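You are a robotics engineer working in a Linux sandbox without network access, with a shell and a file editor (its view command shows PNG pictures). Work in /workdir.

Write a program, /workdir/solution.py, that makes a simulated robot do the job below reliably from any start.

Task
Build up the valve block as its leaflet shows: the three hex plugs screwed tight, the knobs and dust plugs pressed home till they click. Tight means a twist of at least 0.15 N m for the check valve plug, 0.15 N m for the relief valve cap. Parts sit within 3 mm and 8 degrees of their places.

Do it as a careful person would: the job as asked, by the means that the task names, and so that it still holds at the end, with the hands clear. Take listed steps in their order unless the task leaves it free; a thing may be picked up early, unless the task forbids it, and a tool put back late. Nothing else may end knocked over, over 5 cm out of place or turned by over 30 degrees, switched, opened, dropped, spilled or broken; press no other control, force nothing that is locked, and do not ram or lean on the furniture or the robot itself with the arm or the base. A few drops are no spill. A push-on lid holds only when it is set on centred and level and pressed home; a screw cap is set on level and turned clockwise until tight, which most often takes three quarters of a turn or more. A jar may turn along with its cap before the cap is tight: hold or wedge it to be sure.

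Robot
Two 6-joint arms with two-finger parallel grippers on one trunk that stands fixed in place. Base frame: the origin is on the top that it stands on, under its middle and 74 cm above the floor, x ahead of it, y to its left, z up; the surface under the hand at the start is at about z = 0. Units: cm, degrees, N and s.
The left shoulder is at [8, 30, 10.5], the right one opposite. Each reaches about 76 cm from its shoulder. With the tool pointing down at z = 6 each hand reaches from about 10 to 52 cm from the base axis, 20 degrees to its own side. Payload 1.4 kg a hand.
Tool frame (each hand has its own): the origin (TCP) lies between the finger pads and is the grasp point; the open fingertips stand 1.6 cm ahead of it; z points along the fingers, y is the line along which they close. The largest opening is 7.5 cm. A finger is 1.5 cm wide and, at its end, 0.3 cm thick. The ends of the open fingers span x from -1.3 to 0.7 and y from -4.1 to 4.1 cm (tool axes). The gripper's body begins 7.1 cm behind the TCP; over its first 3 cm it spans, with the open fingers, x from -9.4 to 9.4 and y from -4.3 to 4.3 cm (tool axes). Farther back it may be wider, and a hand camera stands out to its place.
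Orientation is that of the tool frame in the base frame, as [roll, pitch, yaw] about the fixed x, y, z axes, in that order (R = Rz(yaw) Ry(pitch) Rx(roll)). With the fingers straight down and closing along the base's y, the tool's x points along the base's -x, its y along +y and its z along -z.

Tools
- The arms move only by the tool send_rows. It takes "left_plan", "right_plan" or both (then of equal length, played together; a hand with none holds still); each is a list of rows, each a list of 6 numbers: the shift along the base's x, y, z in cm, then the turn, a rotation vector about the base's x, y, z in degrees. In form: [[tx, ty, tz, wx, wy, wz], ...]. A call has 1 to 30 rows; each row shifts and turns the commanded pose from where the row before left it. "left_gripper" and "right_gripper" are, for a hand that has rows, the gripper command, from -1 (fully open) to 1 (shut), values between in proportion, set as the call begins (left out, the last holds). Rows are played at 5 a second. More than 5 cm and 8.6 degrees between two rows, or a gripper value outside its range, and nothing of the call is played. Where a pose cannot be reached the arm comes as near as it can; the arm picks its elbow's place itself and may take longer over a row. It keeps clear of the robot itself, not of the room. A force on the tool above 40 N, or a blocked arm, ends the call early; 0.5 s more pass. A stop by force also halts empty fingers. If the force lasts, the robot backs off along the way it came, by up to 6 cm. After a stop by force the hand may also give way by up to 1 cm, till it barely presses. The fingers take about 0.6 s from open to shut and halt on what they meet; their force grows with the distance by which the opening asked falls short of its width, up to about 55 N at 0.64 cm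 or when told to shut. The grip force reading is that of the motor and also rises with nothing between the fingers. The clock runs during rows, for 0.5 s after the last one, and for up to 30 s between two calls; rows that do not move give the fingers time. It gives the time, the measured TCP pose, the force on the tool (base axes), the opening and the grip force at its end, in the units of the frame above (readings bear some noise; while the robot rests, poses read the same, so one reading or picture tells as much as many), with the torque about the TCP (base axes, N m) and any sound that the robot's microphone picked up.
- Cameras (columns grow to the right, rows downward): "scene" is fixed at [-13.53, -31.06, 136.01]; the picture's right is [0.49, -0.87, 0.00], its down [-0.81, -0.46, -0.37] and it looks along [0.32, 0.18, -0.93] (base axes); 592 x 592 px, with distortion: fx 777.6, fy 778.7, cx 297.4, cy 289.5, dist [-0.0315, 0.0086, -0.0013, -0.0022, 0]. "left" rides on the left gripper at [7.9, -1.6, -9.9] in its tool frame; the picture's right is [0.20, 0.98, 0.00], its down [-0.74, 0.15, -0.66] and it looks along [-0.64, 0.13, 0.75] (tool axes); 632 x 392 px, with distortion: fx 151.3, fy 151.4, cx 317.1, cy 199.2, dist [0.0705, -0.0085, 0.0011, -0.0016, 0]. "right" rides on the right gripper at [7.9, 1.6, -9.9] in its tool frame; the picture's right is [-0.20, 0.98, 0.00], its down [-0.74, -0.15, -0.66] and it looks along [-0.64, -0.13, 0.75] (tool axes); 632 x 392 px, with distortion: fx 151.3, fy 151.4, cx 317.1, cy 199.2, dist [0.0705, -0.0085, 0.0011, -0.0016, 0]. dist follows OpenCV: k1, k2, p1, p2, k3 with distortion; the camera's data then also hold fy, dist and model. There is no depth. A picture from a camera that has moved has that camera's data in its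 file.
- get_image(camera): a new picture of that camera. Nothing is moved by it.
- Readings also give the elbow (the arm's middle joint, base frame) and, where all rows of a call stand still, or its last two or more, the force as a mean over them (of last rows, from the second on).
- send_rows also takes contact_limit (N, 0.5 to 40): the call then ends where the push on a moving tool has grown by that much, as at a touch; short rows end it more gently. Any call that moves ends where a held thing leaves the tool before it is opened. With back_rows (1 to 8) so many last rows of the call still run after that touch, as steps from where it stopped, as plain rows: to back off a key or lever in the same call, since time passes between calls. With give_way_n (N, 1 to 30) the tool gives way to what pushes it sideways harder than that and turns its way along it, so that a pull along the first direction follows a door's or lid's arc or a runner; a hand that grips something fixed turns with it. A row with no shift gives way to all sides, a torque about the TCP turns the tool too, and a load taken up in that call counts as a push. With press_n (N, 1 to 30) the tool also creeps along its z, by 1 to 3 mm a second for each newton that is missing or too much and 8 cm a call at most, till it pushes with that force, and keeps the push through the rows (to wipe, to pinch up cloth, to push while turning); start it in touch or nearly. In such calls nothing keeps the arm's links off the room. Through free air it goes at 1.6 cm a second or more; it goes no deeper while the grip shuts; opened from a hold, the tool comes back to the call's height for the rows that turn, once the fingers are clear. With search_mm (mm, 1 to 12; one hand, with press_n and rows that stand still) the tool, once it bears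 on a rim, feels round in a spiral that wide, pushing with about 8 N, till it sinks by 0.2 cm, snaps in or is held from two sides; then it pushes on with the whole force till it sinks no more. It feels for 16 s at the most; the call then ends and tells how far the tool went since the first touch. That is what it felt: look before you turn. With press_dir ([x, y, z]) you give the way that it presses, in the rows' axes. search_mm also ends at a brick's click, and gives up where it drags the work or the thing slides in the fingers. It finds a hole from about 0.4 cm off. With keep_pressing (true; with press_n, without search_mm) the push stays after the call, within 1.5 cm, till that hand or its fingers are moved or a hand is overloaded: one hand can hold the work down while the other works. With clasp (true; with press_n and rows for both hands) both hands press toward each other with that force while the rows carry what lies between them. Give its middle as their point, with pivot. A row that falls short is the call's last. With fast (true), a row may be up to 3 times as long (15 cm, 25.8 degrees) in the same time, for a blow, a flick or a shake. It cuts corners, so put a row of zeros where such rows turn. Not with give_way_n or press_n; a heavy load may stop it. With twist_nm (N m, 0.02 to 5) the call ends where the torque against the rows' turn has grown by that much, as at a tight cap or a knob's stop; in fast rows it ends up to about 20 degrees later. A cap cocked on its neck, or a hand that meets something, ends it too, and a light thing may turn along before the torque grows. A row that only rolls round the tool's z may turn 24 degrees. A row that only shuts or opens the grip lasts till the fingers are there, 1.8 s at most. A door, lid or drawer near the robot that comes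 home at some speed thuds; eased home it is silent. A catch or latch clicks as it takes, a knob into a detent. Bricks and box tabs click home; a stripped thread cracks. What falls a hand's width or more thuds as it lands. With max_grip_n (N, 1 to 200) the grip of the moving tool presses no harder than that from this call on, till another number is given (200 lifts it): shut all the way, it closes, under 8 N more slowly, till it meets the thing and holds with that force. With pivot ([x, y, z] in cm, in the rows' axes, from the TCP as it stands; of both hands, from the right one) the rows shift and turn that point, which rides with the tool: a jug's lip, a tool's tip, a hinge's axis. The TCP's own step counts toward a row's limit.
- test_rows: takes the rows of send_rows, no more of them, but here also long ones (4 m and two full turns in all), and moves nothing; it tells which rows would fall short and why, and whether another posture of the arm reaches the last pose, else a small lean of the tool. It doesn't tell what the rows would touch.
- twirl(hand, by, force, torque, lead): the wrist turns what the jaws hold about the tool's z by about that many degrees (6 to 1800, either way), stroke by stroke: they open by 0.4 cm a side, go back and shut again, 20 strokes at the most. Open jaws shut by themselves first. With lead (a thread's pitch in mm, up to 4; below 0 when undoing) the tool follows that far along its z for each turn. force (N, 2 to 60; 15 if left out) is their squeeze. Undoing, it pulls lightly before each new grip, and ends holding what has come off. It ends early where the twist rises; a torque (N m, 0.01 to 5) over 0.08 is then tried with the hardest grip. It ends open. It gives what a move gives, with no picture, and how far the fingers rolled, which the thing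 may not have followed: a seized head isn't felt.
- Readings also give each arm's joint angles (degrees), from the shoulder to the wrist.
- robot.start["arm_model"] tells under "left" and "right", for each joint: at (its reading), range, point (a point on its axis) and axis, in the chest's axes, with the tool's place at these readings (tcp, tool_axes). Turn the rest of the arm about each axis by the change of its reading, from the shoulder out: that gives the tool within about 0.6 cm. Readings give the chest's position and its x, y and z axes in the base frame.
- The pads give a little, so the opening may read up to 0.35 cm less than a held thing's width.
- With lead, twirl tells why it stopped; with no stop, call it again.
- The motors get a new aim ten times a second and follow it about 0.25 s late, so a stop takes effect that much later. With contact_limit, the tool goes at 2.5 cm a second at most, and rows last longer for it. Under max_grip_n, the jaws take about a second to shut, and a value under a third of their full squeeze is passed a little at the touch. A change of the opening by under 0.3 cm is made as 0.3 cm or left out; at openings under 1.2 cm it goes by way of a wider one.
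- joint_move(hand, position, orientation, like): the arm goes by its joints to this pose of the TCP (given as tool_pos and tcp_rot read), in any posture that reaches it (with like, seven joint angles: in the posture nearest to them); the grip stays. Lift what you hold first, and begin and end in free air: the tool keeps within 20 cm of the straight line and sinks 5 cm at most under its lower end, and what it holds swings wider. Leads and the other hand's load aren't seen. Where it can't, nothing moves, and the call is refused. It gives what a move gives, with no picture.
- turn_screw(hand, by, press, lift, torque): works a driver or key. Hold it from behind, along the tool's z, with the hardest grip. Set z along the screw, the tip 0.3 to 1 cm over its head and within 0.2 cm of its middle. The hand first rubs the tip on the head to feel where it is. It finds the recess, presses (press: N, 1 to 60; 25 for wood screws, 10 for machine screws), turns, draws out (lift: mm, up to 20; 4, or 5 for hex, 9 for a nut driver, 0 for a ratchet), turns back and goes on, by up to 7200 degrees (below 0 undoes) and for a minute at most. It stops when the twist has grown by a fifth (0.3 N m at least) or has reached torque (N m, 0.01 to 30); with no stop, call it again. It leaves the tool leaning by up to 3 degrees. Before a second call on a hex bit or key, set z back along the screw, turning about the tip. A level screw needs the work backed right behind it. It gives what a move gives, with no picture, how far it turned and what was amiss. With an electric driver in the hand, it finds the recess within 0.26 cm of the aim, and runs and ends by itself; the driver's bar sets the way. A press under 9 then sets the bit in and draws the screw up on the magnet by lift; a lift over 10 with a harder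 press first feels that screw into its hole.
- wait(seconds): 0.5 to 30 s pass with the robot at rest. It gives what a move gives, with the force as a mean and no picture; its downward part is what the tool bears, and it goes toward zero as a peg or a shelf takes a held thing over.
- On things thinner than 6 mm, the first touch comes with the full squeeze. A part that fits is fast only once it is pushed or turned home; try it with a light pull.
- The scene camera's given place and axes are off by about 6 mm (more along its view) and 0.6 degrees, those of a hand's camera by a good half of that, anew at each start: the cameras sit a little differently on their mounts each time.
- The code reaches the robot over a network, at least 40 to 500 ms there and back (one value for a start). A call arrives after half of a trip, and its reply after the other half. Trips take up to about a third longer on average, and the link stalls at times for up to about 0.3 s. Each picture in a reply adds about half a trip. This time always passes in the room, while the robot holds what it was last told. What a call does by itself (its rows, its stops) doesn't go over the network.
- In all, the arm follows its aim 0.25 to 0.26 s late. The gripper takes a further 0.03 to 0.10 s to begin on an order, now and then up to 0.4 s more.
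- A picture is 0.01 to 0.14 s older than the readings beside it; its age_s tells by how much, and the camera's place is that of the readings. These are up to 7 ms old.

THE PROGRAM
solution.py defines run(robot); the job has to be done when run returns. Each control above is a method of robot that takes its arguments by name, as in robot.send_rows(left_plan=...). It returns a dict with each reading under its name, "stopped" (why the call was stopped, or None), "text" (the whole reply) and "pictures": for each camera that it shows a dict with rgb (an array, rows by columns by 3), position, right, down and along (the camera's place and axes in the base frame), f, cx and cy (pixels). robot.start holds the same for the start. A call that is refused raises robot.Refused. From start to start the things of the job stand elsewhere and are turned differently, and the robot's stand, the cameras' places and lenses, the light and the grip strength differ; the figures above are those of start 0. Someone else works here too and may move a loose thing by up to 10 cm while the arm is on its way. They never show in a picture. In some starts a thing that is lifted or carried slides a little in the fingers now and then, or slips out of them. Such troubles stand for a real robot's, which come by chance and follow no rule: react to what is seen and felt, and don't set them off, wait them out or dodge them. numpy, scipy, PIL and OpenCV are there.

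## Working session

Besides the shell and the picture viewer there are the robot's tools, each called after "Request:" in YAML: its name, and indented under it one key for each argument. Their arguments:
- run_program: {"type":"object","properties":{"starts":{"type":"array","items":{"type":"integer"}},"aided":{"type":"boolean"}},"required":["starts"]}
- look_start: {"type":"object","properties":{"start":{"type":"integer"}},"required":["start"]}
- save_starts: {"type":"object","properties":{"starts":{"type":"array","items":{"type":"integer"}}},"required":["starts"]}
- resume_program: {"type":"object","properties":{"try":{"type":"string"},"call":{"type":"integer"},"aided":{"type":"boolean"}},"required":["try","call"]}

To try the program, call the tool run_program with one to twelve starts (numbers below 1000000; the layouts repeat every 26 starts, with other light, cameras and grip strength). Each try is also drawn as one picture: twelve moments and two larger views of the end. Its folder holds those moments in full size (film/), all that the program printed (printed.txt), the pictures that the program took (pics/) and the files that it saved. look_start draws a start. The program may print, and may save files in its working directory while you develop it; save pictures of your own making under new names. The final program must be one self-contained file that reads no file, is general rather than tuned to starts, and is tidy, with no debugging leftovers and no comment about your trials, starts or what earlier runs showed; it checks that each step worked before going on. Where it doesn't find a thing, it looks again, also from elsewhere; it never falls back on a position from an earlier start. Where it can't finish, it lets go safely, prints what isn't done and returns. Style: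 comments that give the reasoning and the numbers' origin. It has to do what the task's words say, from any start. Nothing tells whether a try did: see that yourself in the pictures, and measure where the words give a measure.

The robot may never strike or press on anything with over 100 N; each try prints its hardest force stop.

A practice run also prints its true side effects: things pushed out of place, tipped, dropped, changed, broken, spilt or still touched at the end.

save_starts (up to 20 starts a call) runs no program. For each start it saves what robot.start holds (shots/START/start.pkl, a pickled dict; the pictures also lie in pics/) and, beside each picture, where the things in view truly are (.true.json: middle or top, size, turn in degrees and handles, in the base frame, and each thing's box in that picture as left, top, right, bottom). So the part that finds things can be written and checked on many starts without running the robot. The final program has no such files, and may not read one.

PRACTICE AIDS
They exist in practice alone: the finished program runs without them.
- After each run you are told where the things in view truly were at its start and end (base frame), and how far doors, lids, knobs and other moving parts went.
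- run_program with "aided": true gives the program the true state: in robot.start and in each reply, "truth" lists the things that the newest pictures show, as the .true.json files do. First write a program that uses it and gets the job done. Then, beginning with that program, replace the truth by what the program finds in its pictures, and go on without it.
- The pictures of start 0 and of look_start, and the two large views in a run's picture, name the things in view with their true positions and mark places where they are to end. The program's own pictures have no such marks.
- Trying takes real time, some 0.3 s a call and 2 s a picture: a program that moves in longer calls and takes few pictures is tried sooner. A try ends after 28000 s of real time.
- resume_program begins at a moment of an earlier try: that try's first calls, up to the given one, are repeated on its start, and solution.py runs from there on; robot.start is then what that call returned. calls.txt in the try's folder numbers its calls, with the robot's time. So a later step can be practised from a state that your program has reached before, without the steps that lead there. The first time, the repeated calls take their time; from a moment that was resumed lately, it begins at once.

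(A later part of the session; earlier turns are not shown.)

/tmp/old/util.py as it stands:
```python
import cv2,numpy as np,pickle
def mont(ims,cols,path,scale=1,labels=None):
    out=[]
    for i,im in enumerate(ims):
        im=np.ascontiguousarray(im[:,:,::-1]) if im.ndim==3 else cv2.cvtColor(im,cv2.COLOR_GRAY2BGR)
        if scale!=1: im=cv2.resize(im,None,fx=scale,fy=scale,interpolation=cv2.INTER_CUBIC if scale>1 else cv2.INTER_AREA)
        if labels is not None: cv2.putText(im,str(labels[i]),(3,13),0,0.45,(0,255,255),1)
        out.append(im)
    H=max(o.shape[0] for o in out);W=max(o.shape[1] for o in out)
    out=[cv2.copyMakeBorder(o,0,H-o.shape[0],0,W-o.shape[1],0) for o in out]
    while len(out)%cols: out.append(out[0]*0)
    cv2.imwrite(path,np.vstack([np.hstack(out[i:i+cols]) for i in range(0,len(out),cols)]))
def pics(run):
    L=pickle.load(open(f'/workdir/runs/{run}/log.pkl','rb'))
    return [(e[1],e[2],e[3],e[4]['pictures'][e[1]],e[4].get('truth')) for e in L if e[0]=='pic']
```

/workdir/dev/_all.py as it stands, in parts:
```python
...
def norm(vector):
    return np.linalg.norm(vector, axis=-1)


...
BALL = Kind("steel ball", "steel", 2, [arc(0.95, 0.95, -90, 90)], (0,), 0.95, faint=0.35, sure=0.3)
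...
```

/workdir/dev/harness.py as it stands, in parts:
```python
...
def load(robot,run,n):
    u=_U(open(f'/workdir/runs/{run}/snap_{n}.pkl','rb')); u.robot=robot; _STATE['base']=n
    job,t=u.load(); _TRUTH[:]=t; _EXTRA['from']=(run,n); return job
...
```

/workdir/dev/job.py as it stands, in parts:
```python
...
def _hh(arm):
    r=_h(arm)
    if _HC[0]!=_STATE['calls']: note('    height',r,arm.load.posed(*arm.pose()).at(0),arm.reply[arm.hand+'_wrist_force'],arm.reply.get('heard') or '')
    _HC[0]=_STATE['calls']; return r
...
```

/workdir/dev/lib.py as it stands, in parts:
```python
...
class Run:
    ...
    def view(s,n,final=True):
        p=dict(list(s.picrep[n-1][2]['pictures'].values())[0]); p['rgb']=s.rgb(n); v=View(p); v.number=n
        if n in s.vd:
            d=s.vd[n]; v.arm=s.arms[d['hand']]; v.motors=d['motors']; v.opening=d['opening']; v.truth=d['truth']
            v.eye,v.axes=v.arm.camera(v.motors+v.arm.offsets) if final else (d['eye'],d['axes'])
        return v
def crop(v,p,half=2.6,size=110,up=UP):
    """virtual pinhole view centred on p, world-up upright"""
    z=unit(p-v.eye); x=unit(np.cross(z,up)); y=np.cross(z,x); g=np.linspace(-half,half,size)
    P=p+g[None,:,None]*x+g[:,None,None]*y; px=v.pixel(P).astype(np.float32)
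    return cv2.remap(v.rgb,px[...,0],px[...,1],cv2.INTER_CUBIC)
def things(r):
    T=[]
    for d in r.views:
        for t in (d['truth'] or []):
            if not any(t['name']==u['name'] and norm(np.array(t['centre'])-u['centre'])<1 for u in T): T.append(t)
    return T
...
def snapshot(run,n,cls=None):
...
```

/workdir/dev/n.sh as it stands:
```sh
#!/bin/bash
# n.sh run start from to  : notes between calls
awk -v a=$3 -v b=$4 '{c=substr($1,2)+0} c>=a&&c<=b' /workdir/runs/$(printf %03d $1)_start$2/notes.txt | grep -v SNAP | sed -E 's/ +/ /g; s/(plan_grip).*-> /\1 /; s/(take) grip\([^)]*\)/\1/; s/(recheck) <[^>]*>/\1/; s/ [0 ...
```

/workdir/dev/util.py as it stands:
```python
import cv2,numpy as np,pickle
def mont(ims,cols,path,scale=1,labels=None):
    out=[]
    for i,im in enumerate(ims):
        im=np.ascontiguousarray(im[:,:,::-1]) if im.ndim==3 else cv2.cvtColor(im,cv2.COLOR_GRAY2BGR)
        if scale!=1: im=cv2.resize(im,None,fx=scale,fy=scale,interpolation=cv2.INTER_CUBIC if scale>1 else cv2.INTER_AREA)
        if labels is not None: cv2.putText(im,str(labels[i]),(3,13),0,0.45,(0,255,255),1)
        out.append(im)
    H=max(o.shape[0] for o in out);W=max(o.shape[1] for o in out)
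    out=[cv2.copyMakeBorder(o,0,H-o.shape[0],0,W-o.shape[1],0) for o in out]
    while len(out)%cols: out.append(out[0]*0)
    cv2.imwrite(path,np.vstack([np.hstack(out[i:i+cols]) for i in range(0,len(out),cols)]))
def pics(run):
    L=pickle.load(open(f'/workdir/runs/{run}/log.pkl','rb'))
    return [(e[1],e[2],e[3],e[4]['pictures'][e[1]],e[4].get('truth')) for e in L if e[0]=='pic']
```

Request:
run_program:
  starts: [265,268,277,279,280,281,282,283,284,285]
  aided: true

```text
start 265: the program ran to its end; ended at 2676 s after 1176 calls; force stops 0; side effects: none; picture: runs/037_start265/film.png
truly, at the start (base frame, cm): steel ball middle [36.4, 8.6, 1.0], turned 161.0 degrees; check spring middle [16.4, 12.6, 1.0], turned -54.0 degrees; check valve o-ring middle [22.3, 32.2, 2.9], turned -90.0 degrees; return spring middle [33.0, 6.7, 1.1], turned -12.0 degrees; valve spool middle [39.7, 26.0, 4.5], turned -90.0 degrees; steel ball middle [17.9, -22.9, 1.0], turned 175.0 degrees; check spring middle [32.0, -38.3, 1.0], turned -39.0 degrees; check valve o-ring middle [22.3, -32.6, 2.9], turned -90.0 degrees; return spring middle [18.2, -12.3, 1.1], turned 66.0 degrees; valve spool middle [39.7, -26.4, 4.5], turned -90.0 degrees; relief poppet middle [40.1, 1.8, 0.9], turned 73.0 degrees; relief spring middle [43.6, 23.2, 1.4], turned -85.0 degrees; relief valve o-ring middle [33.9, -32.6, 2.9], turned -90.0 degrees; spool knob middle [46.1, 6.9, 1.3], turned 83.0 degrees; dust plug middle [11.9, 10.0, 1.2], turned -127.0 degrees; check valve plug middle [14.9, -4.2, 1.4], turned -164.0 degrees
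truly, at the end (base frame, cm): valve spool middle [28.7, 3.1, 6.7], turned -132.0 degrees; valve spool middle [28.7, -3.5, 6.7], turned -111.0 degrees; check valve plug middle [23.6, 6.4, 6.6], turned 57.0 degrees; spool knob middle [28.7, -3.5, 10.7], turned -16.0 degrees; dust plug middle [28.7, 9.3, 6.7], turned -87.0 degrees; check valve plug middle [23.6, -6.8, 6.6], turned 170.0 degrees; spool knob middle [28.7, 3.1, 10.7], turned 42.0 degrees; dust plug middle [28.7, -9.7, 6.7], turned -6.0 degrees; relief valve cap middle [23.6, -0.2, 6.8], turned -101.0 degrees; plain bush middle [24.2, 43.3, 2.6], turned -90.0 degrees; blind bush middle [30.4, 43.3, 1.6], turned -90.0 degrees; valve parts board middle [31.0, -26.4, 1.5], turned -90.0 degrees; shaft cap middle [36.4, 43.3, 2.5], turned -90.0 degrees; flanged bush middle [30.4, 49.5, 1.6], turned -90.0 degrees; shaft seal middle [36.6, 49.5, 2.2], turned -90.0 degrees; valve parts board middle [31.0, 26.1, 1.5], turned -90.0 degrees
The valve block is built up.
calls 1176 pics 192 cpu 171

start 268: the program ran to its end; ended at 2481 s after 1161 calls; force stops 0; side effects: none; picture: runs/037_start268/film.png
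truly, at the start (base frame, cm): steel ball middle [36.7, -8.9, 1.0], turned -7.0 degrees; check spring middle [12.9, 18.6, 1.0], turned 158.0 degrees; return spring middle [39.1, 20.7, 2.9], turned 142.0 degrees; valve spool middle [39.7, 16.0, 4.5], turned -90.0 degrees; steel ball middle [45.3, -38.6, 1.0], turned -113.0 degrees; check spring middle [41.3, -16.6, 1.0], turned -25.0 degrees; check valve o-ring middle [22.5, -41.7, 2.9], turned -91.0 degrees; return spring middle [23.1, -33.1, 2.9], turned 15.0 degrees; valve spool middle [40.0, -35.6, 4.5], turned -91.0 degrees; relief poppet middle [22.1, 15.6, 2.7], turned -131.0 degrees; relief spring middle [35.5, 3.8, 1.0], turned -22.0 degrees; relief valve o-ring middle [34.1, -41.8, 2.9], turned -91.0 degrees; check valve plug middle [14.7, 9.6, 1.4], turned 68.0 degrees; spool knob middle [45.1, 16.2, 1.3], turned 83.0 degrees; dust plug middle [50.3, 18.8, 1.2], turned 36.0 degrees; check valve plug middle [17.9, -8.5, 1.4], turned -42.0 degrees
truly, at the end (base frame, cm): valve spool middle [28.7, -6.9, 6.7], turned -132.0 degrees; valve spool middle [28.7, -13.5, 6.7], turned -40.0 degrees; check valve plug middle [23.6, -3.6, 6.6], turned 97.0 degrees; spool knob middle [28.7, -6.9, 10.7], turned 43.0 degrees; dust plug middle [28.7, -0.7, 6.7], turned -55.0 degrees; check valve plug middle [23.6, -16.8, 6.6], turned -139.0 degrees; spool knob middle [28.7, -13.5, 10.7], turned 52.0 degrees; dust plug middle [28.7, -19.7, 6.7], turned 110.0 degrees; relief valve cap middle [23.6, -10.2, 6.8], turned -18.0 degrees; valve parts board middle [31.7, -35.3, 1.5], turned -90.0 degrees; pump parts board middle [33.5, 42.6, 1.5], turned -90.0 degrees; shaft cap middle [36.4, 33.3, 2.5], turned -90.0 degrees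; chain sprocket middle [42.6, 33.7, 2.4], turned -90.0 degrees; valve parts board middle [31.0, 16.0, 1.5], turned -90.0 degrees; valve block leaflet middle [57.6, -12.9, 13.3], turned -90.0 degrees
The valve block is built up.
calls 1161 pics 179 cpu 120

start 277: the program ran to its end; ended at 905 s after 358 calls; force stops 0; side effects: none; picture: runs/037_start277/film.png
truly, at the start (base frame, cm): steel ball middle [33.0, -4.6, 1.0], turned -149.0 degrees; check spring middle [16.4, 6.8, 1.0], turned 85.0 degrees; return spring middle [33.7, 27.2, 2.9], turned 63.0 degrees; valve spool middle [38.4, 27.2, 4.5], turned -97.0 degrees; steel ball middle [45.6, -12.6, 1.0], turned 72.0 degrees; check spring middle [15.2, -9.5, 1.0], turned 148.0 degrees; check valve o-ring middle [22.3, -32.6, 2.9], turned -90.0 degrees; return spring middle [34.9, -27.3, 2.9], turned -78.0 degrees; valve spool middle [39.7, -26.4, 4.5], turned -90.0 degrees; relief poppet middle [14.1, 25.7, 0.9], turned 27.0 degrees; relief spring middle [20.5, 22.2, 3.2], turned 22.0 degrees; relief valve o-ring middle [33.9, -32.6, 2.9], turned -90.0 degrees; check valve plug middle [27.9, 33.2, 3.2], turned 21.0 degrees; spool knob middle [39.1, 7.5, 1.3], turned -136.0 degrees; dust plug middle [15.7, 14.1, 1.2], turned 61.0 degrees; spool knob middle [16.1, -23.7, 1.3], turned 63.0 degrees
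truly, at the end (base frame, cm): steel ball middle [23.7, 6.5, 2.5], turned -78.0 degrees; check spring middle [16.4, 6.8, 1.0], turned 85.0 degrees; check valve o-ring middle [21.8, 35.4, 2.9], turned -97.0 degrees; return spring middle [33.7, 27.2, 2.9], turned 63.0 degrees; valve spool middle [38.4, 27.2, 4.5], turned -97.0 degrees; steel ball middle [45.6, -12.6, 1.0], turned 72.0 degrees; check spring middle [15.2, -9.5, 1.0], turned 148.0 degrees; check valve o-ring middle [22.3, -32.6, 2.9], turned -90.0 degrees; return spring middle [34.9, -27.3, 2.9], turned -78.0 degrees; valve spool middle [39.7, -26.4, 4.5], turned -90.0 degrees; relief poppet middle [23.6, -0.2, 1.5], turned 28.0 degrees; relief spring middle [20.5, 22.2, 3.2], turned 22.0 degrees; relief valve o-ring middle [33.9, -32.6, 2.9], turned -90.0 degrees; check valve plug middle [27.9, 33.2, 3.2], turned 21.0 degrees; spool knob middle [39.1, 7.5, 1.3], turned -136.0 degrees; dust plug middle [15.7, 14.1, 1.2], turned 61.0 degrees
Stopped, as something keeps the fingers from the steel ball. Not built in: steel ball, relief spring, check spring, check spring, relief valve o-ring, check valve o-ring, check valve o-ring, relief valve cap, check valve plug, check valve plug, return spring, return spring, valve spool, valve spool, spool knob, spool knob, red dust plug, blue dust plug.
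calls 358 pics 120 cpu 184

start 279: the program ran to its end; ended at 1826 s after 925 calls; force stops 0; side effects: none; picture: runs/037_start279/film.png
truly, at the start (base frame, cm): steel ball middle [20.6, 23.6, 2.8], turned -69.0 degrees; check spring middle [31.5, 15.4, 1.0], turned 162.0 degrees; check valve o-ring middle [16.5, 33.6, 2.9], turned -89.0 degrees; return spring middle [35.4, 14.0, 1.1], turned 105.0 degrees; valve spool middle [34.0, 27.7, 4.5], turned -89.0 degrees; steel ball middle [37.7, -19.2, 2.8], turned 145.0 degrees; check spring middle [42.3, -13.0, 1.0], turned 76.0 degrees; check valve o-ring middle [22.3, -32.6, 2.9], turned -90.0 degrees; return spring middle [18.2, 1.3, 1.1], turned 164.0 degrees; valve spool middle [39.7, -26.4, 4.5], turned -90.0 degrees; relief poppet middle [40.1, 9.7, 0.9], turned -16.0 degrees; relief spring middle [21.8, 14.7, 1.4], turned -141.0 degrees; relief valve o-ring middle [33.9, -32.6, 2.9], turned -90.0 degrees; check valve plug middle [37.8, 36.3, 1.5], turned -42.0 degrees; spool knob middle [17.1, 12.2, 1.3], turned -35.0 degrees; dust plug middle [45.1, 31.3, 1.2], turned -91.0 degrees
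truly, at the end (base frame, cm): valve spool middle [28.7, 3.1, 6.7], turned -139.0 degrees; valve spool middle [28.7, -3.5, 6.7], turned -40.0 degrees; check valve plug middle [23.6, 6.4, 6.6], turned -111.0 degrees; spool knob middle [28.7, 3.1, 10.7], turned 54.0 degrees; dust plug middle [28.7, 9.3, 6.7], turned -131.0 degrees; check valve plug middle [23.6, -6.8, 6.6], turned -142.0 degrees; spool knob middle [28.7, -3.5, 10.7], turned -28.0 degrees; dust plug middle [28.7, -9.7, 6.7], turned 61.0 degrees; relief valve cap middle [23.6, -0.2, 6.8], turned 61.0 degrees; plain bush middle [24.2, 43.3, 2.6], turned -90.0 degrees; blind bush middle [30.4, 43.3, 1.6], turned -90.0 degrees; plain bush middle [24.2, 49.5, 2.6], turned -90.0 degrees; valve parts board middle [31.1, -26.7, 1.5], turned -89.0 degrees; shaft cap middle [36.4, 43.3, 2.5], turned -90.0 degrees; valve parts board middle [25.2, 27.7, 1.5], turned -89.0 degrees; shaft seal middle [36.6, 49.5, 2.2], turned -90.0 degrees
The valve block is built up.
calls 925 pics 143 cpu 100

start 280: the program ran to its end; ended at 1841 s after 974 calls; force stops 0; side effects: none; picture: runs/037_start280/film.png
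truly, at the start (base frame, cm): steel ball middle [44.1, 17.0, 1.0], turned 23.0 degrees; check spring middle [36.6, 3.5, 1.0], turned -25.0 degrees; check valve o-ring middle [22.3, 22.2, 2.9], turned -90.0 degrees; return spring middle [41.2, -6.7, 1.1], turned -67.0 degrees; valve spool middle [39.7, 16.0, 4.5], turned -90.0 degrees; steel ball middle [34.9, -22.7, 1.0], turned 82.0 degrees; check spring middle [15.8, -25.8, 1.0], turned -83.0 degrees; check valve o-ring middle [22.3, -42.6, 2.9], turned -90.0 degrees; return spring middle [34.4, -8.9, 1.1], turned -2.0 degrees; valve spool middle [39.7, -36.4, 4.5], turned -90.0 degrees; relief poppet middle [13.7, 2.8, 0.9], turned 107.0 degrees; relief valve o-ring middle [33.9, -42.6, 2.9], turned -90.0 degrees; check valve plug middle [12.4, 15.4, 1.4], turned 128.0 degrees; spool knob middle [36.5, 22.4, 3.1], turned 60.0 degrees; dust plug middle [39.0, -12.7, 1.2], turned 56.0 degrees; check valve plug middle [12.6, -17.6, 1.4], turned 90.0 degrees
truly, at the end (base frame, cm): valve spool middle [28.7, -6.9, 6.7], turned -126.0 degrees; valve spool middle [28.7, -13.5, 6.7], turned -30.0 degrees; check valve plug middle [23.6, -3.6, 6.6], turned 120.0 degrees; spool knob middle [28.7, -6.9, 10.7], turned 15.0 degrees; dust plug middle [28.7, -0.7, 6.7], turned 55.0 degrees; check valve plug middle [23.6, -16.8, 6.6], turned 100.0 degrees; spool knob middle [28.7, -13.5, 10.7], turned -135.0 degrees; dust plug middle [28.7, -19.7, 6.7], turned 42.0 degrees; relief valve cap middle [23.6, -10.2, 6.8], turned 101.0 degrees; plain bush middle [24.2, 39.5, 2.6], turned -90.0 degrees; dowel pin middle [24.2, 45.7, 3.0], turned -90.0 degrees; plain bush middle [24.2, 33.3, 2.6], turned -90.0 degrees; thick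 washer middle [30.4, 45.7, 2.9], turned -90.0 degrees; flanged bush middle [30.4, 39.5, 1.6], turned -90.0 degrees; dowel pin middle [24.2, 51.9, 3.0], turned -90.0 degrees; blind bush middle [30.4, 33.3, 1.6], turned -90.0 degrees
The valve block is built up.
calls 974 pics 138 cpu 74

start 281: the program ran to its end; ended at 1795 s after 943 calls; force stops 0; side effects: none; picture: runs/037_start281/film.png
truly, at the start (base frame, cm): steel ball middle [37.6, 14.7, 2.8], turned -128.0 degrees; check spring middle [28.4, 26.2, 2.8], turned -121.0 degrees; check valve o-ring middle [22.7, 27.5, 2.9], turned -90.0 degrees; return spring middle [16.8, -4.3, 1.1], turned 2.0 degrees; valve spool middle [40.1, 21.3, 4.5], turned -90.0 degrees; steel ball middle [16.5, -35.2, 1.0], turned 112.0 degrees; check spring middle [37.0, -14.8, 1.0], turned -158.0 degrees; check valve o-ring middle [22.3, -37.6, 2.9], turned -90.0 degrees; return spring middle [18.8, -41.8, 1.1], turned -17.0 degrees; valve spool middle [39.7, -31.4, 4.5], turned -90.0 degrees; relief poppet middle [15.9, 30.2, 0.9], turned -49.0 degrees; relief spring middle [25.1, 11.2, 1.4], turned 0.0 degrees; relief valve o-ring middle [33.9, -37.6, 2.9], turned -90.0 degrees; check valve plug middle [40.0, -5.5, 1.4], turned -56.0 degrees; spool knob middle [46.8, 21.9, 1.3], turned 31.0 degrees; dust plug middle [41.8, -12.3, 1.2], turned 172.0 degrees
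truly, at the end (base frame, cm): valve spool middle [28.7, -1.9, 6.7], turned -128.0 degrees; valve spool middle [28.7, -8.5, 6.7], turned -46.0 degrees; check valve plug middle [23.6, 1.4, 6.6], turned -54.0 degrees; spool knob middle [28.7, -1.9, 10.7], turned -17.0 degrees; dust plug middle [28.7, 4.3, 6.7], turned -137.0 degrees; check valve plug middle [23.6, -11.8, 6.6], turned -49.0 degrees; spool knob middle [28.7, -8.5, 10.7], turned -170.0 degrees; dust plug middle [28.7, -14.7, 6.7], turned -143.0 degrees; relief valve cap middle [23.6, -5.2, 6.8], turned -129.0 degrees; plain bush middle [24.2, 38.3, 2.6], turned -90.0 degrees; plain bush middle [24.2, 44.5, 2.6], turned -90.0 degrees; blind bush middle [30.4, 38.3, 1.6], turned -90.0 degrees; valve parts board middle [31.0, -31.4, 1.5], turned -90.0 degrees; dowel pin middle [24.2, 50.7, 3.0], turned -90.0 degrees; flanged bush middle [30.4, 44.5, 1.6], turned -90.0 degrees; shaft cap middle [36.4, 38.3, 2.5], turned -90.0 degrees
The valve block is built up.
calls 943 pics 135 cpu 80

start 282: the program ran to its end; ended at 2169 s after 969 calls; force stops 0; side effects: none; picture: runs/037_start282/film.png
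truly, at the start (base frame, cm): steel ball middle [17.4, -6.9, 1.0], turned -155.0 degrees; check spring middle [15.3, 16.3, 1.0], turned 89.0 degrees; check valve o-ring middle [22.2, 21.8, 2.9], turned -94.0 degrees; return spring middle [18.2, 27.6, 1.1], turned 156.0 degrees; valve spool middle [39.1, 14.2, 4.5], turned -94.0 degrees; steel ball middle [12.7, -41.0, 1.0], turned 1.0 degrees; check spring middle [18.2, -34.2, 1.0], turned -59.0 degrees; check valve o-ring middle [22.3, -42.6, 2.9], turned -90.0 degrees; return spring middle [14.4, -16.9, 1.1], turned -131.0 degrees; valve spool middle [39.7, -36.4, 4.5], turned -90.0 degrees; relief poppet middle [41.2, -12.5, 0.9], turned 8.0 degrees; relief spring middle [15.6, 9.7, 1.4], turned -111.0 degrees; relief valve o-ring middle [33.9, -42.6, 2.9], turned -90.0 degrees; check valve plug middle [33.4, 14.2, 3.2], turned 88.0 degrees; spool knob middle [33.0, 28.9, 1.3], turned 36.0 degrees; dust plug middle [12.3, -0.8, 1.2], turned 46.0 degrees
truly, at the end (base frame, cm): valve spool middle [28.7, -6.9, 6.7], turned -135.0 degrees; valve spool middle [28.7, -13.5, 6.7], turned -36.0 degrees; check valve plug middle [23.6, -3.6, 6.6], turned 79.0 degrees; spool knob middle [28.7, -6.9, 10.7], turned -39.0 degrees; dust plug middle [28.7, -0.7, 6.7], turned 17.0 degrees; check valve plug middle [23.6, -16.8, 6.6], turned -113.0 degrees; spool knob middle [28.7, -13.5, 10.7], turned -132.0 degrees; dust plug middle [28.7, -19.7, 6.7], turned -39.0 degrees; relief valve cap middle [23.6, -10.2, 6.8], turned 74.0 degrees; plain bush middle [24.2, 39.5, 2.6], turned -90.0 degrees; dowel pin middle [24.2, 45.7, 3.0], turned -90.0 degrees; plain bush middle [24.2, 33.3, 2.6], turned -90.0 degrees; thick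 washer middle [30.4, 45.7, 2.9], turned -90.0 degrees; flanged bush middle [30.4, 39.5, 1.6], turned -90.0 degrees; blind bush middle [30.4, 33.3, 1.6], turned -90.0 degrees; dowel pin middle [24.2, 51.9, 3.0], turned -90.0 degrees
The valve block is built up.
calls 969 pics 147 cpu 97

start 283: the program ran to its end; ended at 2243 s after 992 calls; force stops 0; side effects: none; picture: runs/037_start283/film.png
truly, at the start (base frame, cm): steel ball middle [40.9, 19.9, 2.8], turned -71.0 degrees; check valve o-ring middle [21.5, 32.1, 2.9], turned -91.0 degrees; return spring middle [34.0, 12.7, 1.1], turned 52.0 degrees; valve spool middle [38.8, 25.6, 4.5], turned -91.0 degrees; steel ball middle [46.0, -7.3, 1.0], turned 140.0 degrees; check spring middle [16.4, -27.5, 1.0], turned -76.0 degrees; check valve o-ring middle [22.3, -32.6, 2.9], turned -90.0 degrees; return spring middle [31.5, -26.0, 2.9], turned 134.0 degrees; valve spool middle [39.7, -26.4, 4.5], turned -90.0 degrees; relief poppet middle [15.9, 8.8, 0.9], turned 116.0 degrees; relief spring middle [24.3, 26.6, 3.2], turned -37.0 degrees; relief valve o-ring middle [33.9, -32.6, 2.9], turned -90.0 degrees; check valve plug middle [14.8, 24.6, 1.4], turned -143.0 degrees; spool knob middle [43.2, 32.7, 1.3], turned -34.0 degrees; dust plug middle [40.5, 5.6, 1.2], turned 85.0 degrees; spool knob middle [14.9, -33.5, 1.3], turned -34.0 degrees
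truly, at the end (base frame, cm): valve spool middle [28.7, 3.1, 6.7], turned -130.0 degrees; valve spool middle [28.7, -3.5, 6.7], turned -51.0 degrees; check valve plug middle [23.6, 6.4, 6.6], turned -170.0 degrees; spool knob middle [28.7, 3.1, 10.7], turned -84.0 degrees; dust plug middle [28.7, 9.3, 6.7], turned 85.0 degrees; check valve plug middle [23.6, -6.8, 6.6], turned 111.0 degrees; spool knob middle [28.7, -3.5, 10.7], turned -4.0 degrees; dust plug middle [28.7, -9.7, 6.7], turned 107.0 degrees; relief valve cap middle [23.6, -0.2, 6.8], turned 61.0 degrees; plain bush middle [24.2, 43.3, 2.6], turned -90.0 degrees; blind bush middle [30.4, 43.3, 1.6], turned -90.0 degrees; valve parts board middle [31.4, -26.0, 1.5], turned -90.0 degrees; shaft cap middle [36.4, 43.3, 2.5], turned -90.0 degrees; shaft seal middle [36.6, 49.5, 2.2], turned -90.0 degrees; valve parts board middle [30.0, 25.8, 1.5], turned -91.0 degrees; pump parts board middle [33.5, 52.6, 1.5], turned -90.0 degrees
The valve block is built up.
calls 992 pics 156 cpu 114

start 284: the program ran to its end; ended at 2274 s after 1110 calls; force stops 0; side effects: none; picture: runs/037_start284/film.png
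truly, at the start (base frame, cm): steel ball middle [33.8, -6.1, 1.0], turned -151.0 degrees; check spring middle [41.7, 7.4, 1.0], turned -104.0 degrees; check valve o-ring middle [22.7, 27.4, 2.9], turned -92.0 degrees; return spring middle [40.4, -6.0, 1.1], turned -17.0 degrees; valve spool middle [39.9, 20.7, 4.5], turned -92.0 degrees; steel ball middle [33.3, -20.5, 1.0], turned 113.0 degrees; check spring middle [43.6, -37.8, 1.0], turned -69.0 degrees; check valve o-ring middle [22.3, -37.6, 2.9], turned -90.0 degrees; return spring middle [12.7, -17.7, 1.1], turned -36.0 degrees; valve spool middle [39.7, -31.4, 4.5], turned -90.0 degrees; relief poppet middle [32.6, 10.7, 1.0], turned 99.0 degrees; relief spring middle [43.3, 30.8, 1.0], turned 138.0 degrees; relief valve o-ring middle [33.9, -37.6, 2.9], turned -90.0 degrees; spool knob middle [39.0, 15.7, 3.1], turned -27.0 degrees; dust plug middle [17.4, 35.3, 1.2], turned -168.0 degrees; check valve plug middle [22.8, -47.2, 1.4], turned 89.0 degrees
truly, at the end (base frame, cm): valve spool middle [28.7, -1.9, 6.7], turned 145.0 degrees; valve spool middle [28.7, -8.5, 6.7], turned -31.0 degrees; check valve plug middle [23.6, 1.4, 6.6], turned -89.0 degrees; spool knob middle [28.7, -1.9, 10.7], turned -117.0 degrees; dust plug middle [28.7, 4.3, 6.7], turned -128.0 degrees; check valve plug middle [23.6, -11.8, 6.6], turned 99.0 degrees; spool knob middle [28.7, -8.5, 10.7], turned -106.0 degrees; dust plug middle [28.7, -14.7, 6.7], turned 33.0 degrees; relief valve cap middle [23.6, -5.2, 6.8], turned 74.0 degrees; plain bush middle [24.2, 38.3, 2.6], turned -90.0 degrees; plain bush middle [24.2, 44.5, 2.6], turned -90.0 degrees; blind bush middle [30.4, 38.3, 1.6], turned -90.0 degrees; flanged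 bush middle [30.4, 44.5, 1.6], turned -90.0 degrees; dowel pin middle [24.2, 50.7, 3.0], turned -90.0 degrees; valve parts board middle [30.9, -31.4, 1.5], turned -89.0 degrees; thick washer middle [30.4, 50.7, 2.9], turned -90.0 degrees
The valve block is built up.
calls 1110 pics 163 cpu 126

start 285: the program ran to its end; ended at 2174 s after 988 calls; force stops 1, the hardest at 40 N; side effects: none; picture: runs/037_start285/film.png
truly, at the start (base frame, cm): steel ball middle [29.3, 23.3, 2.8], turned -33.0 degrees; check spring middle [34.2, 12.2, 1.0], turned 66.0 degrees; check valve o-ring middle [21.8, 33.8, 2.9], turned -88.0 degrees; return spring middle [19.5, -3.7, 1.1], turned -52.0 degrees; valve spool middle [39.4, 28.2, 4.5], turned -88.0 degrees; steel ball middle [37.3, 5.4, 1.0], turned 16.0 degrees; check spring middle [17.0, -15.7, 1.0], turned -130.0 degrees; check valve o-ring middle [17.8, -33.9, 2.9], turned -100.0 degrees; return spring middle [29.8, -24.2, 2.9], turned -75.0 degrees; valve spool middle [36.0, -30.8, 4.5], turned -100.0 degrees; relief spring middle [13.6, 11.2, 1.4], turned -14.0 degrees; relief valve o-ring middle [29.2, -35.9, 2.9], turned -100.0 degrees; check valve plug middle [46.9, 29.0, 1.4], turned -105.0 degrees; spool knob middle [14.0, 17.6, 1.3], turned -96.0 degrees; dust plug middle [42.3, 12.8, 1.2], turned -72.0 degrees; check valve plug middle [34.8, -2.0, 1.4], turned 161.0 degrees
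truly, at the end (base frame, cm): valve spool middle [28.7, 3.1, 6.7], turned -140.0 degrees; valve spool middle [28.7, -3.5, 6.7], turned -111.0 degrees; check valve plug middle [23.6, 6.4, 6.6], turned -155.0 degrees; spool knob middle [28.7, 3.1, 10.7], turned -56.0 degrees; dust plug middle [28.7, 9.3, 6.7], turned -32.0 degrees; check valve plug middle [23.6, -6.8, 6.6], turned 171.0 degrees; spool knob middle [28.7, -3.5, 10.7], turned -158.0 degrees; dust plug middle [28.7, -9.7, 6.7], turned 173.0 degrees; relief valve cap middle [23.6, -0.2, 6.8], turned 170.0 degrees; plain bush middle [24.2, 43.3, 2.6], turned -90.0 degrees; valve parts board middle [27.5, -29.4, 1.5], turned -100.0 degrees; plain bush middle [24.2, 49.5, 2.6], turned -90.0 degrees; blind bush middle [30.4, 43.3, 1.6], turned -90.0 degrees; flanged bush middle [30.4, 49.5, 1.6], turned -90.0 degrees; shaft cap middle [36.4, 43.3, 2.5], turned -90.0 degrees; dowel pin middle [24.2, 55.7, 3.0], turned -90.0 degrees
The valve block is built up.
calls 988 pics 145 cpu 97
```

```bash
cd /workdir/dev; LIM=12 python sum.py 37 | cut -c1-170
```

```text
== 265 (L5) The valve block is built up. | calls 1176 pics 192 cpu 171
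  [105 p40] [steel ball +6.6] recheck <steel ball [26. 12.76 1.75] t0 g1.0 m0.52> | truth-belief [10.4 -4.16 -0.75] tilt 0
  [109 p42] [steel ball +6.6] recheck <steel ball [25.96 12.84 1.75] t0 g1.1 m0.50> | truth-belief [10.44 -4.24 -0.75] tilt 0
  [123 p43] [steel ball +6.6] !! take Trouble the fingers shut to 1.4 cm, which is no steel ball
  [181 p52] [rel spring +0.0] recheck <relief spring [42.92 23.21 1.35] t0 g3.8 m0.59> | truth-belief [ 0.68 -0.01 0.05] tilt 0
  [181 p52] [rel spring +0.0] !! plan_grip Trouble there is no way to take the relief spring
  [183 p53] [rel spring +0.0] recheck <relief spring [42.92 23.21 1.35] t0 g3.8 m0.59> | truth-belief [ 0.68 -0.01 0.05] tilt 0 DOUBT
  [370 p89] [ck o-ring +6.6] hover w 0.52 truth-belief(tool) [ 0.25 -0.3 -0.11] tilt 9
  [379 p91] [ck o-ring +6.6] BAD fit [ truth [-0.29 0.19 0.04] tilt 8
  [425 p100] [ck o-ring -6.6] BAD fit [ truth [-0.43 -0.11 0.04] tilt 8
  [558 p110] [ck plug +6.6] set_down
  [956 p147] [spool knob -3.3] !! plan_grip Trouble there is no way to take the spool knob hops 2.88 2.81 2.71
  [968 p151] [spool knob -3.3] recheck gone 
  ... 5 more
== 268 (L8) The valve block is built up. | calls 1161 pics 179 cpu 120
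  [138 p40] [rel spring +0.0] recheck <relief spring [35.41 3.93 1.1 ] t90 g4.4 m0.59> | truth-belief [ 4.89 -3.83 -0.1 ] tilt 90 DOUBT
  [142 p42] [rel spring +0.0] recheck gone truth-belief [ 4.89 -3.83 -0.1 ] tilt 90
  [166 p45] [rel spring +0.0] set_down
  [327 p76] [ck o-ring -6.6] hover w 0.5 truth-belief(tool) [ 0.27 -0.02 -0.07] tilt 9
  [843 p124] [spool knob -3.3] recheck <spool knob [ 49.62 -44.33 1.25] t0 g3.5 m0.68> | truth-belief [-0.12 -0.17 0.15] tilt 95 DOUBT
  [849 p127] [spool knob -3.3] recheck <spool knob [ 49.64 -44.33 1.25] t0 g2.9 m0.55> | truth-belief [-0.14 -0.17 0.15] tilt 95 DOUBT
  [851 p128] [spool knob -3.3] recheck <spool knob [ 49.48 -44.57 1.25] t0 g2.9 m0.55> | truth-belief [0.02 0.07 0.15] tilt 95 DOUBT
  [863 p131] [spool knob -3.3] hover w 2.74 truth-belief(tool) [ 0.67 0.13 -0.33] tilt 94
  [925 p131] [spool knob -3.3] !! lower Trouble the spool knob does not go in hops 2.95 2.83 3.75 3.73 3.69 3.76 3.66 3.78 3.65 3.52 3.7 3.62 3.7 3.69 3.72 3.58 3.5
  [935 p132] [spool knob -3.3] set_down
  [938 p133] [spool knob -3.3] recheck <spool knob [28.69 -0.6 7.56] t133 g4.9 m0.95> | truth-belief [ 0.01 -0.1 -0.06] tilt 121 DOUBT
  [963 p140] [spool knob -3.3] set_down
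  ... 4 more
== 277 (L17) ck valve o-ring, check valve o-ring, relief valve cap, check valve plug, check valve plug, return spring, return spring, valve spool, valve spool, spool knob
  [123 p38] [steel ball -6.6] !! plan_grip Trouble there is no way to take the steel ball
  [132 p41] [steel ball -6.6] !! plan_grip Trouble there is no way to take the steel ball
  [134 p41] [steel ball -6.6] !! plan_grip Trouble there is no way to take the steel ball
  [146 p44] [steel ball -6.6] !! plan_grip Trouble there is no way to take the steel ball
  [148 p44] [steel ball -6.6] !! plan_grip Trouble there is no way to take the steel ball
  [156 p47] [steel ball -6.6] !! plan_grip Trouble there is no way to take the steel ball
  [190 p62] [steel ball -6.6] !! plan_grip Trouble there is no way to take the steel ball
  [201 p65] [steel ball -6.6] !! plan_grip Trouble there is no way to take the steel ball
  [203 p65] [steel ball -6.6] !! plan_grip Trouble there is no way to take the steel ball
  [210 p68] [steel ball -6.6] !! plan_grip Trouble there is no way to take the steel ball
  [212 p68] [steel ball -6.6] !! plan_grip Trouble there is no way to take the steel ball
  [221 p71] [steel ball -6.6] !! plan_grip Trouble there is no way to take the steel ball
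  ... 7 more
== 279 (L19) The valve block is built up. | calls 925 pics 143 cpu 100
  [262 p65] [ck o-ring +6.6] recheck <check valve o-ring [16.1 34.14 2.88] t0 g2.3 m0.59> | truth-belief [ 0.4 -0.64 0.02] tilt 0
  [425 p83] [ck plug +6.6] recheck <check valve plug [37.56 36.19 1.35] t0 g5.1 m0.58> | truth-belief [0.24 0.11 0.15] tilt 15 DOUBT
  [429 p85] [ck plug +6.6] recheck <check valve plug [37.54 36.17 1.35] t0 g5.2 m0.54> | truth-belief [0.26 0.13 0.15] tilt 15 DOUBT
  [431 p86] [ck plug +6.6] recheck <check valve plug [37.52 36.23 1.35] t0 g5.1 m0.53> | truth-belief [0.28 0.07 0.15] tilt 15 DOUBT
  [452 p89] [ck plug +6.6] hover w 2.66 truth-belief(tool) [ 0.25 -0.2 -0.05] tilt 16
  [876 p136] [red dust plug +9.5] hops 2.95 2.86 -0.74 -0.94
  [915 p143] [blue dust plug -9.5] hops -1.26 -1.33 -0.58 -0.88
== 280 (L20) The valve block is built up. | calls 974 pics 138 cpu 74
  [898 p127] [spool knob -3.3] hops 2.8 3.92 3.15
  [935 p134] [red dust plug +9.5] hops 2.84 2.79 -0.88
  [964 p138] [blue dust plug -9.5] hops -1.14 -1.24 -0.93
== 281 (L21) The valve block is built up. | calls 943 pics 135 cpu 80
  [247 p57] [rel o-ring +0.0] hover w 0.48 truth-belief(tool) [0.18 0.18 0.12] tilt 8
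  [868 p124] [spool knob -3.3] hops 2.8 2.72 3.06
  [906 p131] [red dust plug +9.5] hops 2.88 -0.37 -0.89
== 282 (L22) The valve block is built up. | calls 969 pics 147 cpu 97
  [801 p116] [spool knob +3.3] set_down
  [829 p123] [spool knob +3.3] set_down
  [901 p139] [spool knob -3.3] hops 2.91 3.95 3.04
  [930 p143] [red dust plug +9.5] hops 2.94 2.88 -0.89
  [959 p147] [blue dust plug -9.5] hops -1.04 -1.12 -0.92
== 283 (L23) The valve block is built up. | calls 992 pics 156 cpu 114
  [111 p36] [steel ball -6.6] SEARCH steel ball None
  [153 p56] [steel ball -6.6] recheck gone truth-belief [-0.68 -6.44 0.75] tilt 1
  [254 p68] [ck spring +6.6] hops -0.7 -0.71 -0.66 -0.66 -0.66 -1.46
  [950 p152] [red dust plug +9.5] hops 2.86 2.75 -0.94
  [983 p156] [blue dust plug -9.5] hops -1.1 -1.19 -0.84
== 284 (L24) The valve block is built up. | calls 1110 pics 163 cpu 126
  [88 p30] [rel poppet +0.0] set_down
  [171 p45] [rel spring +0.0] recheck <relief spring [42.58 30.28 1.35] t0 g3.1 m0.44> | truth-belief [ 0.72 0.52 -0.35] tilt 90 DOUBT
  [175 p47] [rel spring +0.0] recheck <relief spring [42.62 30.3 1.1 ] t90 g3.4 m0.57> | truth-belief [ 0.68 0.5 -0.1 ] tilt 90
  [179 p49] [rel spring +0.0] recheck <relief spring [43.06 30.12 1.1 ] t90 g3.4 m0.54> | truth-belief [ 0.24 0.68 -0.1 ] tilt 90
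  [202 p51] [rel spring +0.0] set_down
  [292 p69] [ck spring -6.6] BAD fit [ truth [-0.37 0.14 0. ] tilt 5
  [439 p94] [rel cap +0.0] hops -0.03 -0.05 -0.69
  [792 p115] [return spring -3.3] !! take Trouble the return spring is no longer there
  [797 p116] [return spring -3.3] recheck <return spring [ 12.64 -17.94 1.1 ] t0 g3.2 m0.75> | truth-belief [ 1.16 7.94 -0. ] tilt 0 DOUBT
  [802 p118] [return spring -3.3] recheck gone truth-belief [ 1.16 7.94 -0. ] tilt 0
  [961 p141] [spool knob -3.3] !! plan_grip Trouble there is no way to take the spool knob hops 2.81 2.7
  [983 p141] [spool knob -3.3] !! plan_grip Trouble there is no way to take the spool knob
== 285 (L25) The valve block is built up. | calls 988 pics 145 cpu 97
  [146 p39] [rel spring +0.0] recheck <relief spring [13.61 11.35 1.35] t0 g5.5 m0.73> | truth-belief [6.29 4.55 0.05] tilt 0 DOUBT
  [153 p41] [rel spring +0.0] recheck gone truth-belief [6.29 4.55 0.05] tilt 0
  [322 p72] [ck o-ring +6.6] STOP left stopped in row 1 (left hand): the force on the tool passed its limit at 40 N (th
  [391 p84] [rel cap +0.0] hops -0.45 -0.79 -0.83
```

```bash
cd /workdir/dev && export OMP_NUM_THREADS=1 && sed -i "s/    if _HC\[0\]!=_STATE\['calls'\]: note('    height'/    if _HC[0]!=_STATE['calls'] and _tb.extract_stack()[-2].name!='press_home': note('    height'/" job.py && W=190 ./n.sh 37 277 120 360 | grep -v "look_at\|RECOVER\|examine" | awk '!/plan_grip Trouble/' | sed -n '1,6p;18,60p'; ls ../runs/037_start277/*.pkl | tr '\n' ' '
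```

```text
[121 p38] height -0.47 [23.96 6.39 6.03] [2.1, 3.1, 1.1] 
[121 p38] lower right [steel ball +6.6] -> None | 
[123 p38] fit [steel ball +6.6] -> None | pic38 truth [-0.22 0.14 0. ] tilt 4
[123 p38] FIT [steel ball -6.6] cpu 47
[132 p41] recheck pic39 pic40 pic41 -> <steel ball [ 45.75 -12.79 0.95] t0 g0.8 m0.49> | truth-belief [-0.15 0.19 0.05] tilt 54
[134 p41] FIT [steel ball -6.6] cpu 55
[260 p89] FIT [steel ball -6.6] cpu 135
[270 p92] recheck pic90 pic91 pic92 -> <steel ball [ 45.79 -12.67 0.95] t0 g0.6 m0.40> | truth-belief [-0.19 0.07 0.05] tilt 54
[272 p92] FIT [steel ball -6.6] cpu 143
[282 p95] recheck pic93 pic94 pic95 -> <steel ball [ 45.51 -12.81 0.95] t0 g0.6 m0.39> | truth-belief [0.09 0.21 0.05] tilt 54
[284 p95] FIT [steel ball -6.6] cpu 152
[296 p98] recheck pic96 pic97 pic98 -> <steel ball [ 46.15 -12.83 0.95] t0 g0.8 m0.47> | truth-belief [-0.55 0.23 0.05] tilt 54
[298 p98] STOCK
[337 p117] FIT [steel ball -6.6] cpu 177
[341 p119] recheck pic119 -> <steel ball [ 24.52 -13.32 1.75] t0 g1.2 m0.51> | None
[351 p119] touch grip(right tilt 12 op 3.2 direct True askew False risk 1.9 left 0 q [ 26. -14. 141. 49. 78. 107.]) -> 0.4306880687254467 | 
[353 p120] look <steel ball [ 24.6 -13.32 1.75] t0 g0.0 m0.00> shift [0. 0. 0.] None
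[354 p120] !! take Trouble something keeps the fingers from the steel ball
../runs/037_start277/log.pkl ../runs/037_start277/snap_123.pkl ../runs/037_start277/snap_134.pkl ../runs/037_start277/snap_148.pkl ../runs/037_start277/snap_190.pkl ../runs/037_start277/snap_203.pkl ../runs/037_start277/snap_212.pkl ../runs/037_start277/snap_260.pkl ../runs/037_start277/snap_272.pkl ../runs/037_start277/snap_284.pkl ../runs/037_start277/snap_337.pkl ../runs/037_start277/snap_63.pkl ../runs/037_start277/snap_93.pkl 
```

```bash
cd /workdir/dev && export OMP_NUM_THREADS=1 && python - <<'E'
from lib import *
r=Run((37,277)); p=np.array([45.6,-12.6,1.0])
L=sorted([(norm(e['eye']-p),n) for n,e in r.vd.items() if r.picrep[n-1] and norm(e['eye']-p)<22])
ns=[n for _,n in L][::max(1,len(L)//12)][:12]
ims=[crop(r.view(n,False),p,6,250) for n in ns]
mont(ims,4,'../v/a.png',1,ns)
E
```

```text
(no output)
```

View /workdir/v/a.png

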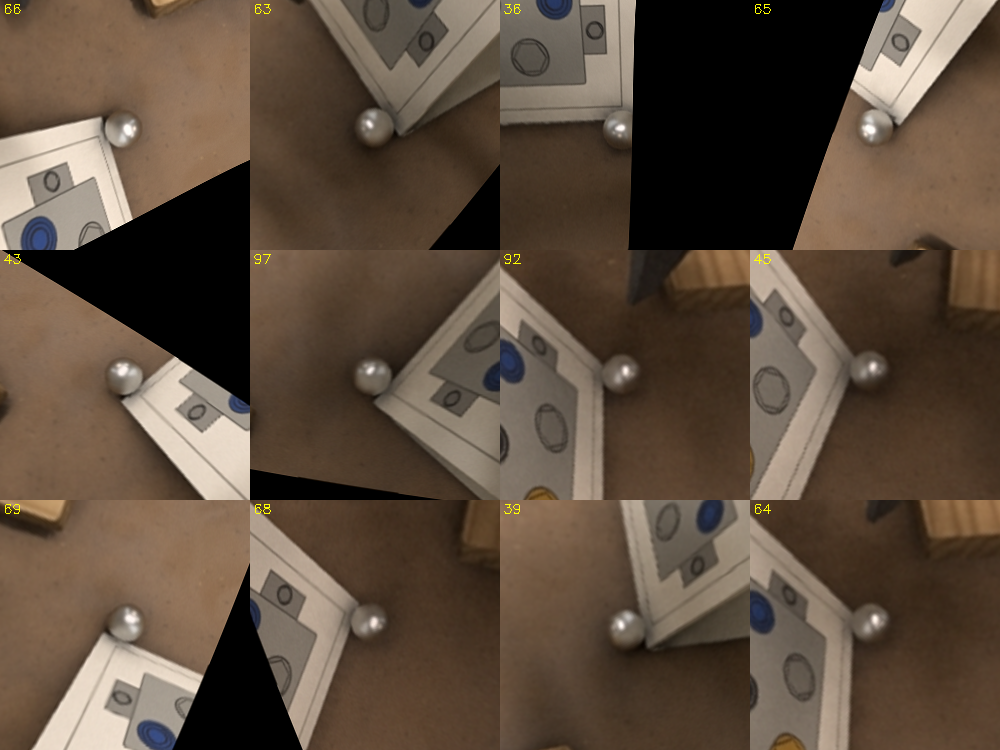

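```bash
cd /workdir/dev && export OMP_NUM_THREADS=1 && cat > t8.py <<'E'
from lib import *
import time
for n in (123,134,203,260,272,284):
    job,t=snapshot('037_start277',n); b=[p for p in job.room.parts if p.kind is BALL][0]; L=job.room.leaflets[0]
    print(n,b.centre,'local',(b.centre-L[0])@L[1]+[L[2][0],0,0],'foot',L[0]-L[1]@[10.5,0,16],'hd',np.degrees(np.arctan2(L[1][1,0],L[1][0,0])).round(1))
import json,glob
for L in range(26):
    d=json.load(open(glob.glob(f'/workdir/shots/{L}/pics/*scene*.true.json')[0]))
    for f in glob.glob(f'/workdir/shots/{L}/pics/*.true.json'):
        for t in json.load(open(f))['things']:
            if 'valve block leaflet' in t['name']: print(L,t)
E
python t8.py | cut -c1-200 | head -14; grep -n "Run\|leaflet" ../runs/037_start277/notes.txt | head -3; python - <<'E'
import sys; sys.path.insert(0,'/workdir/dev')
from lib import *
r=Run((37,277)); print([t for t in things(r) if 'leaflet' in t['name']])
E
```

```text
123 [ 45.57 -12.45   0.95] local [ -1.27 -20.78 -15.41] foot [48.4   8.16  0.  ] hd -5.0
134 [ 45.75 -12.79   0.95] local [ -1.07 -21.11 -15.35] foot [48.4   8.16  0.  ] hd -5.0
203 [ 45.65 -12.65   0.95] local [ -1.2  -20.13 -15.39] foot [48.    7.36  0.  ] hd -4.0
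260 [ 45.69 -12.71   0.95] local [ -0.79 -20.6  -15.26] foot [48.    7.76  0.  ] hd -5.0
272 [ 45.79 -12.67   0.95] local [ -0.7  -20.55 -15.23] foot [48.    7.76  0.  ] hd -5.0
284 [ 45.51 -12.81   0.95] local [ -0.95 -20.72 -15.31] foot [48.    7.76  0.  ] hd -5.0
[]
```

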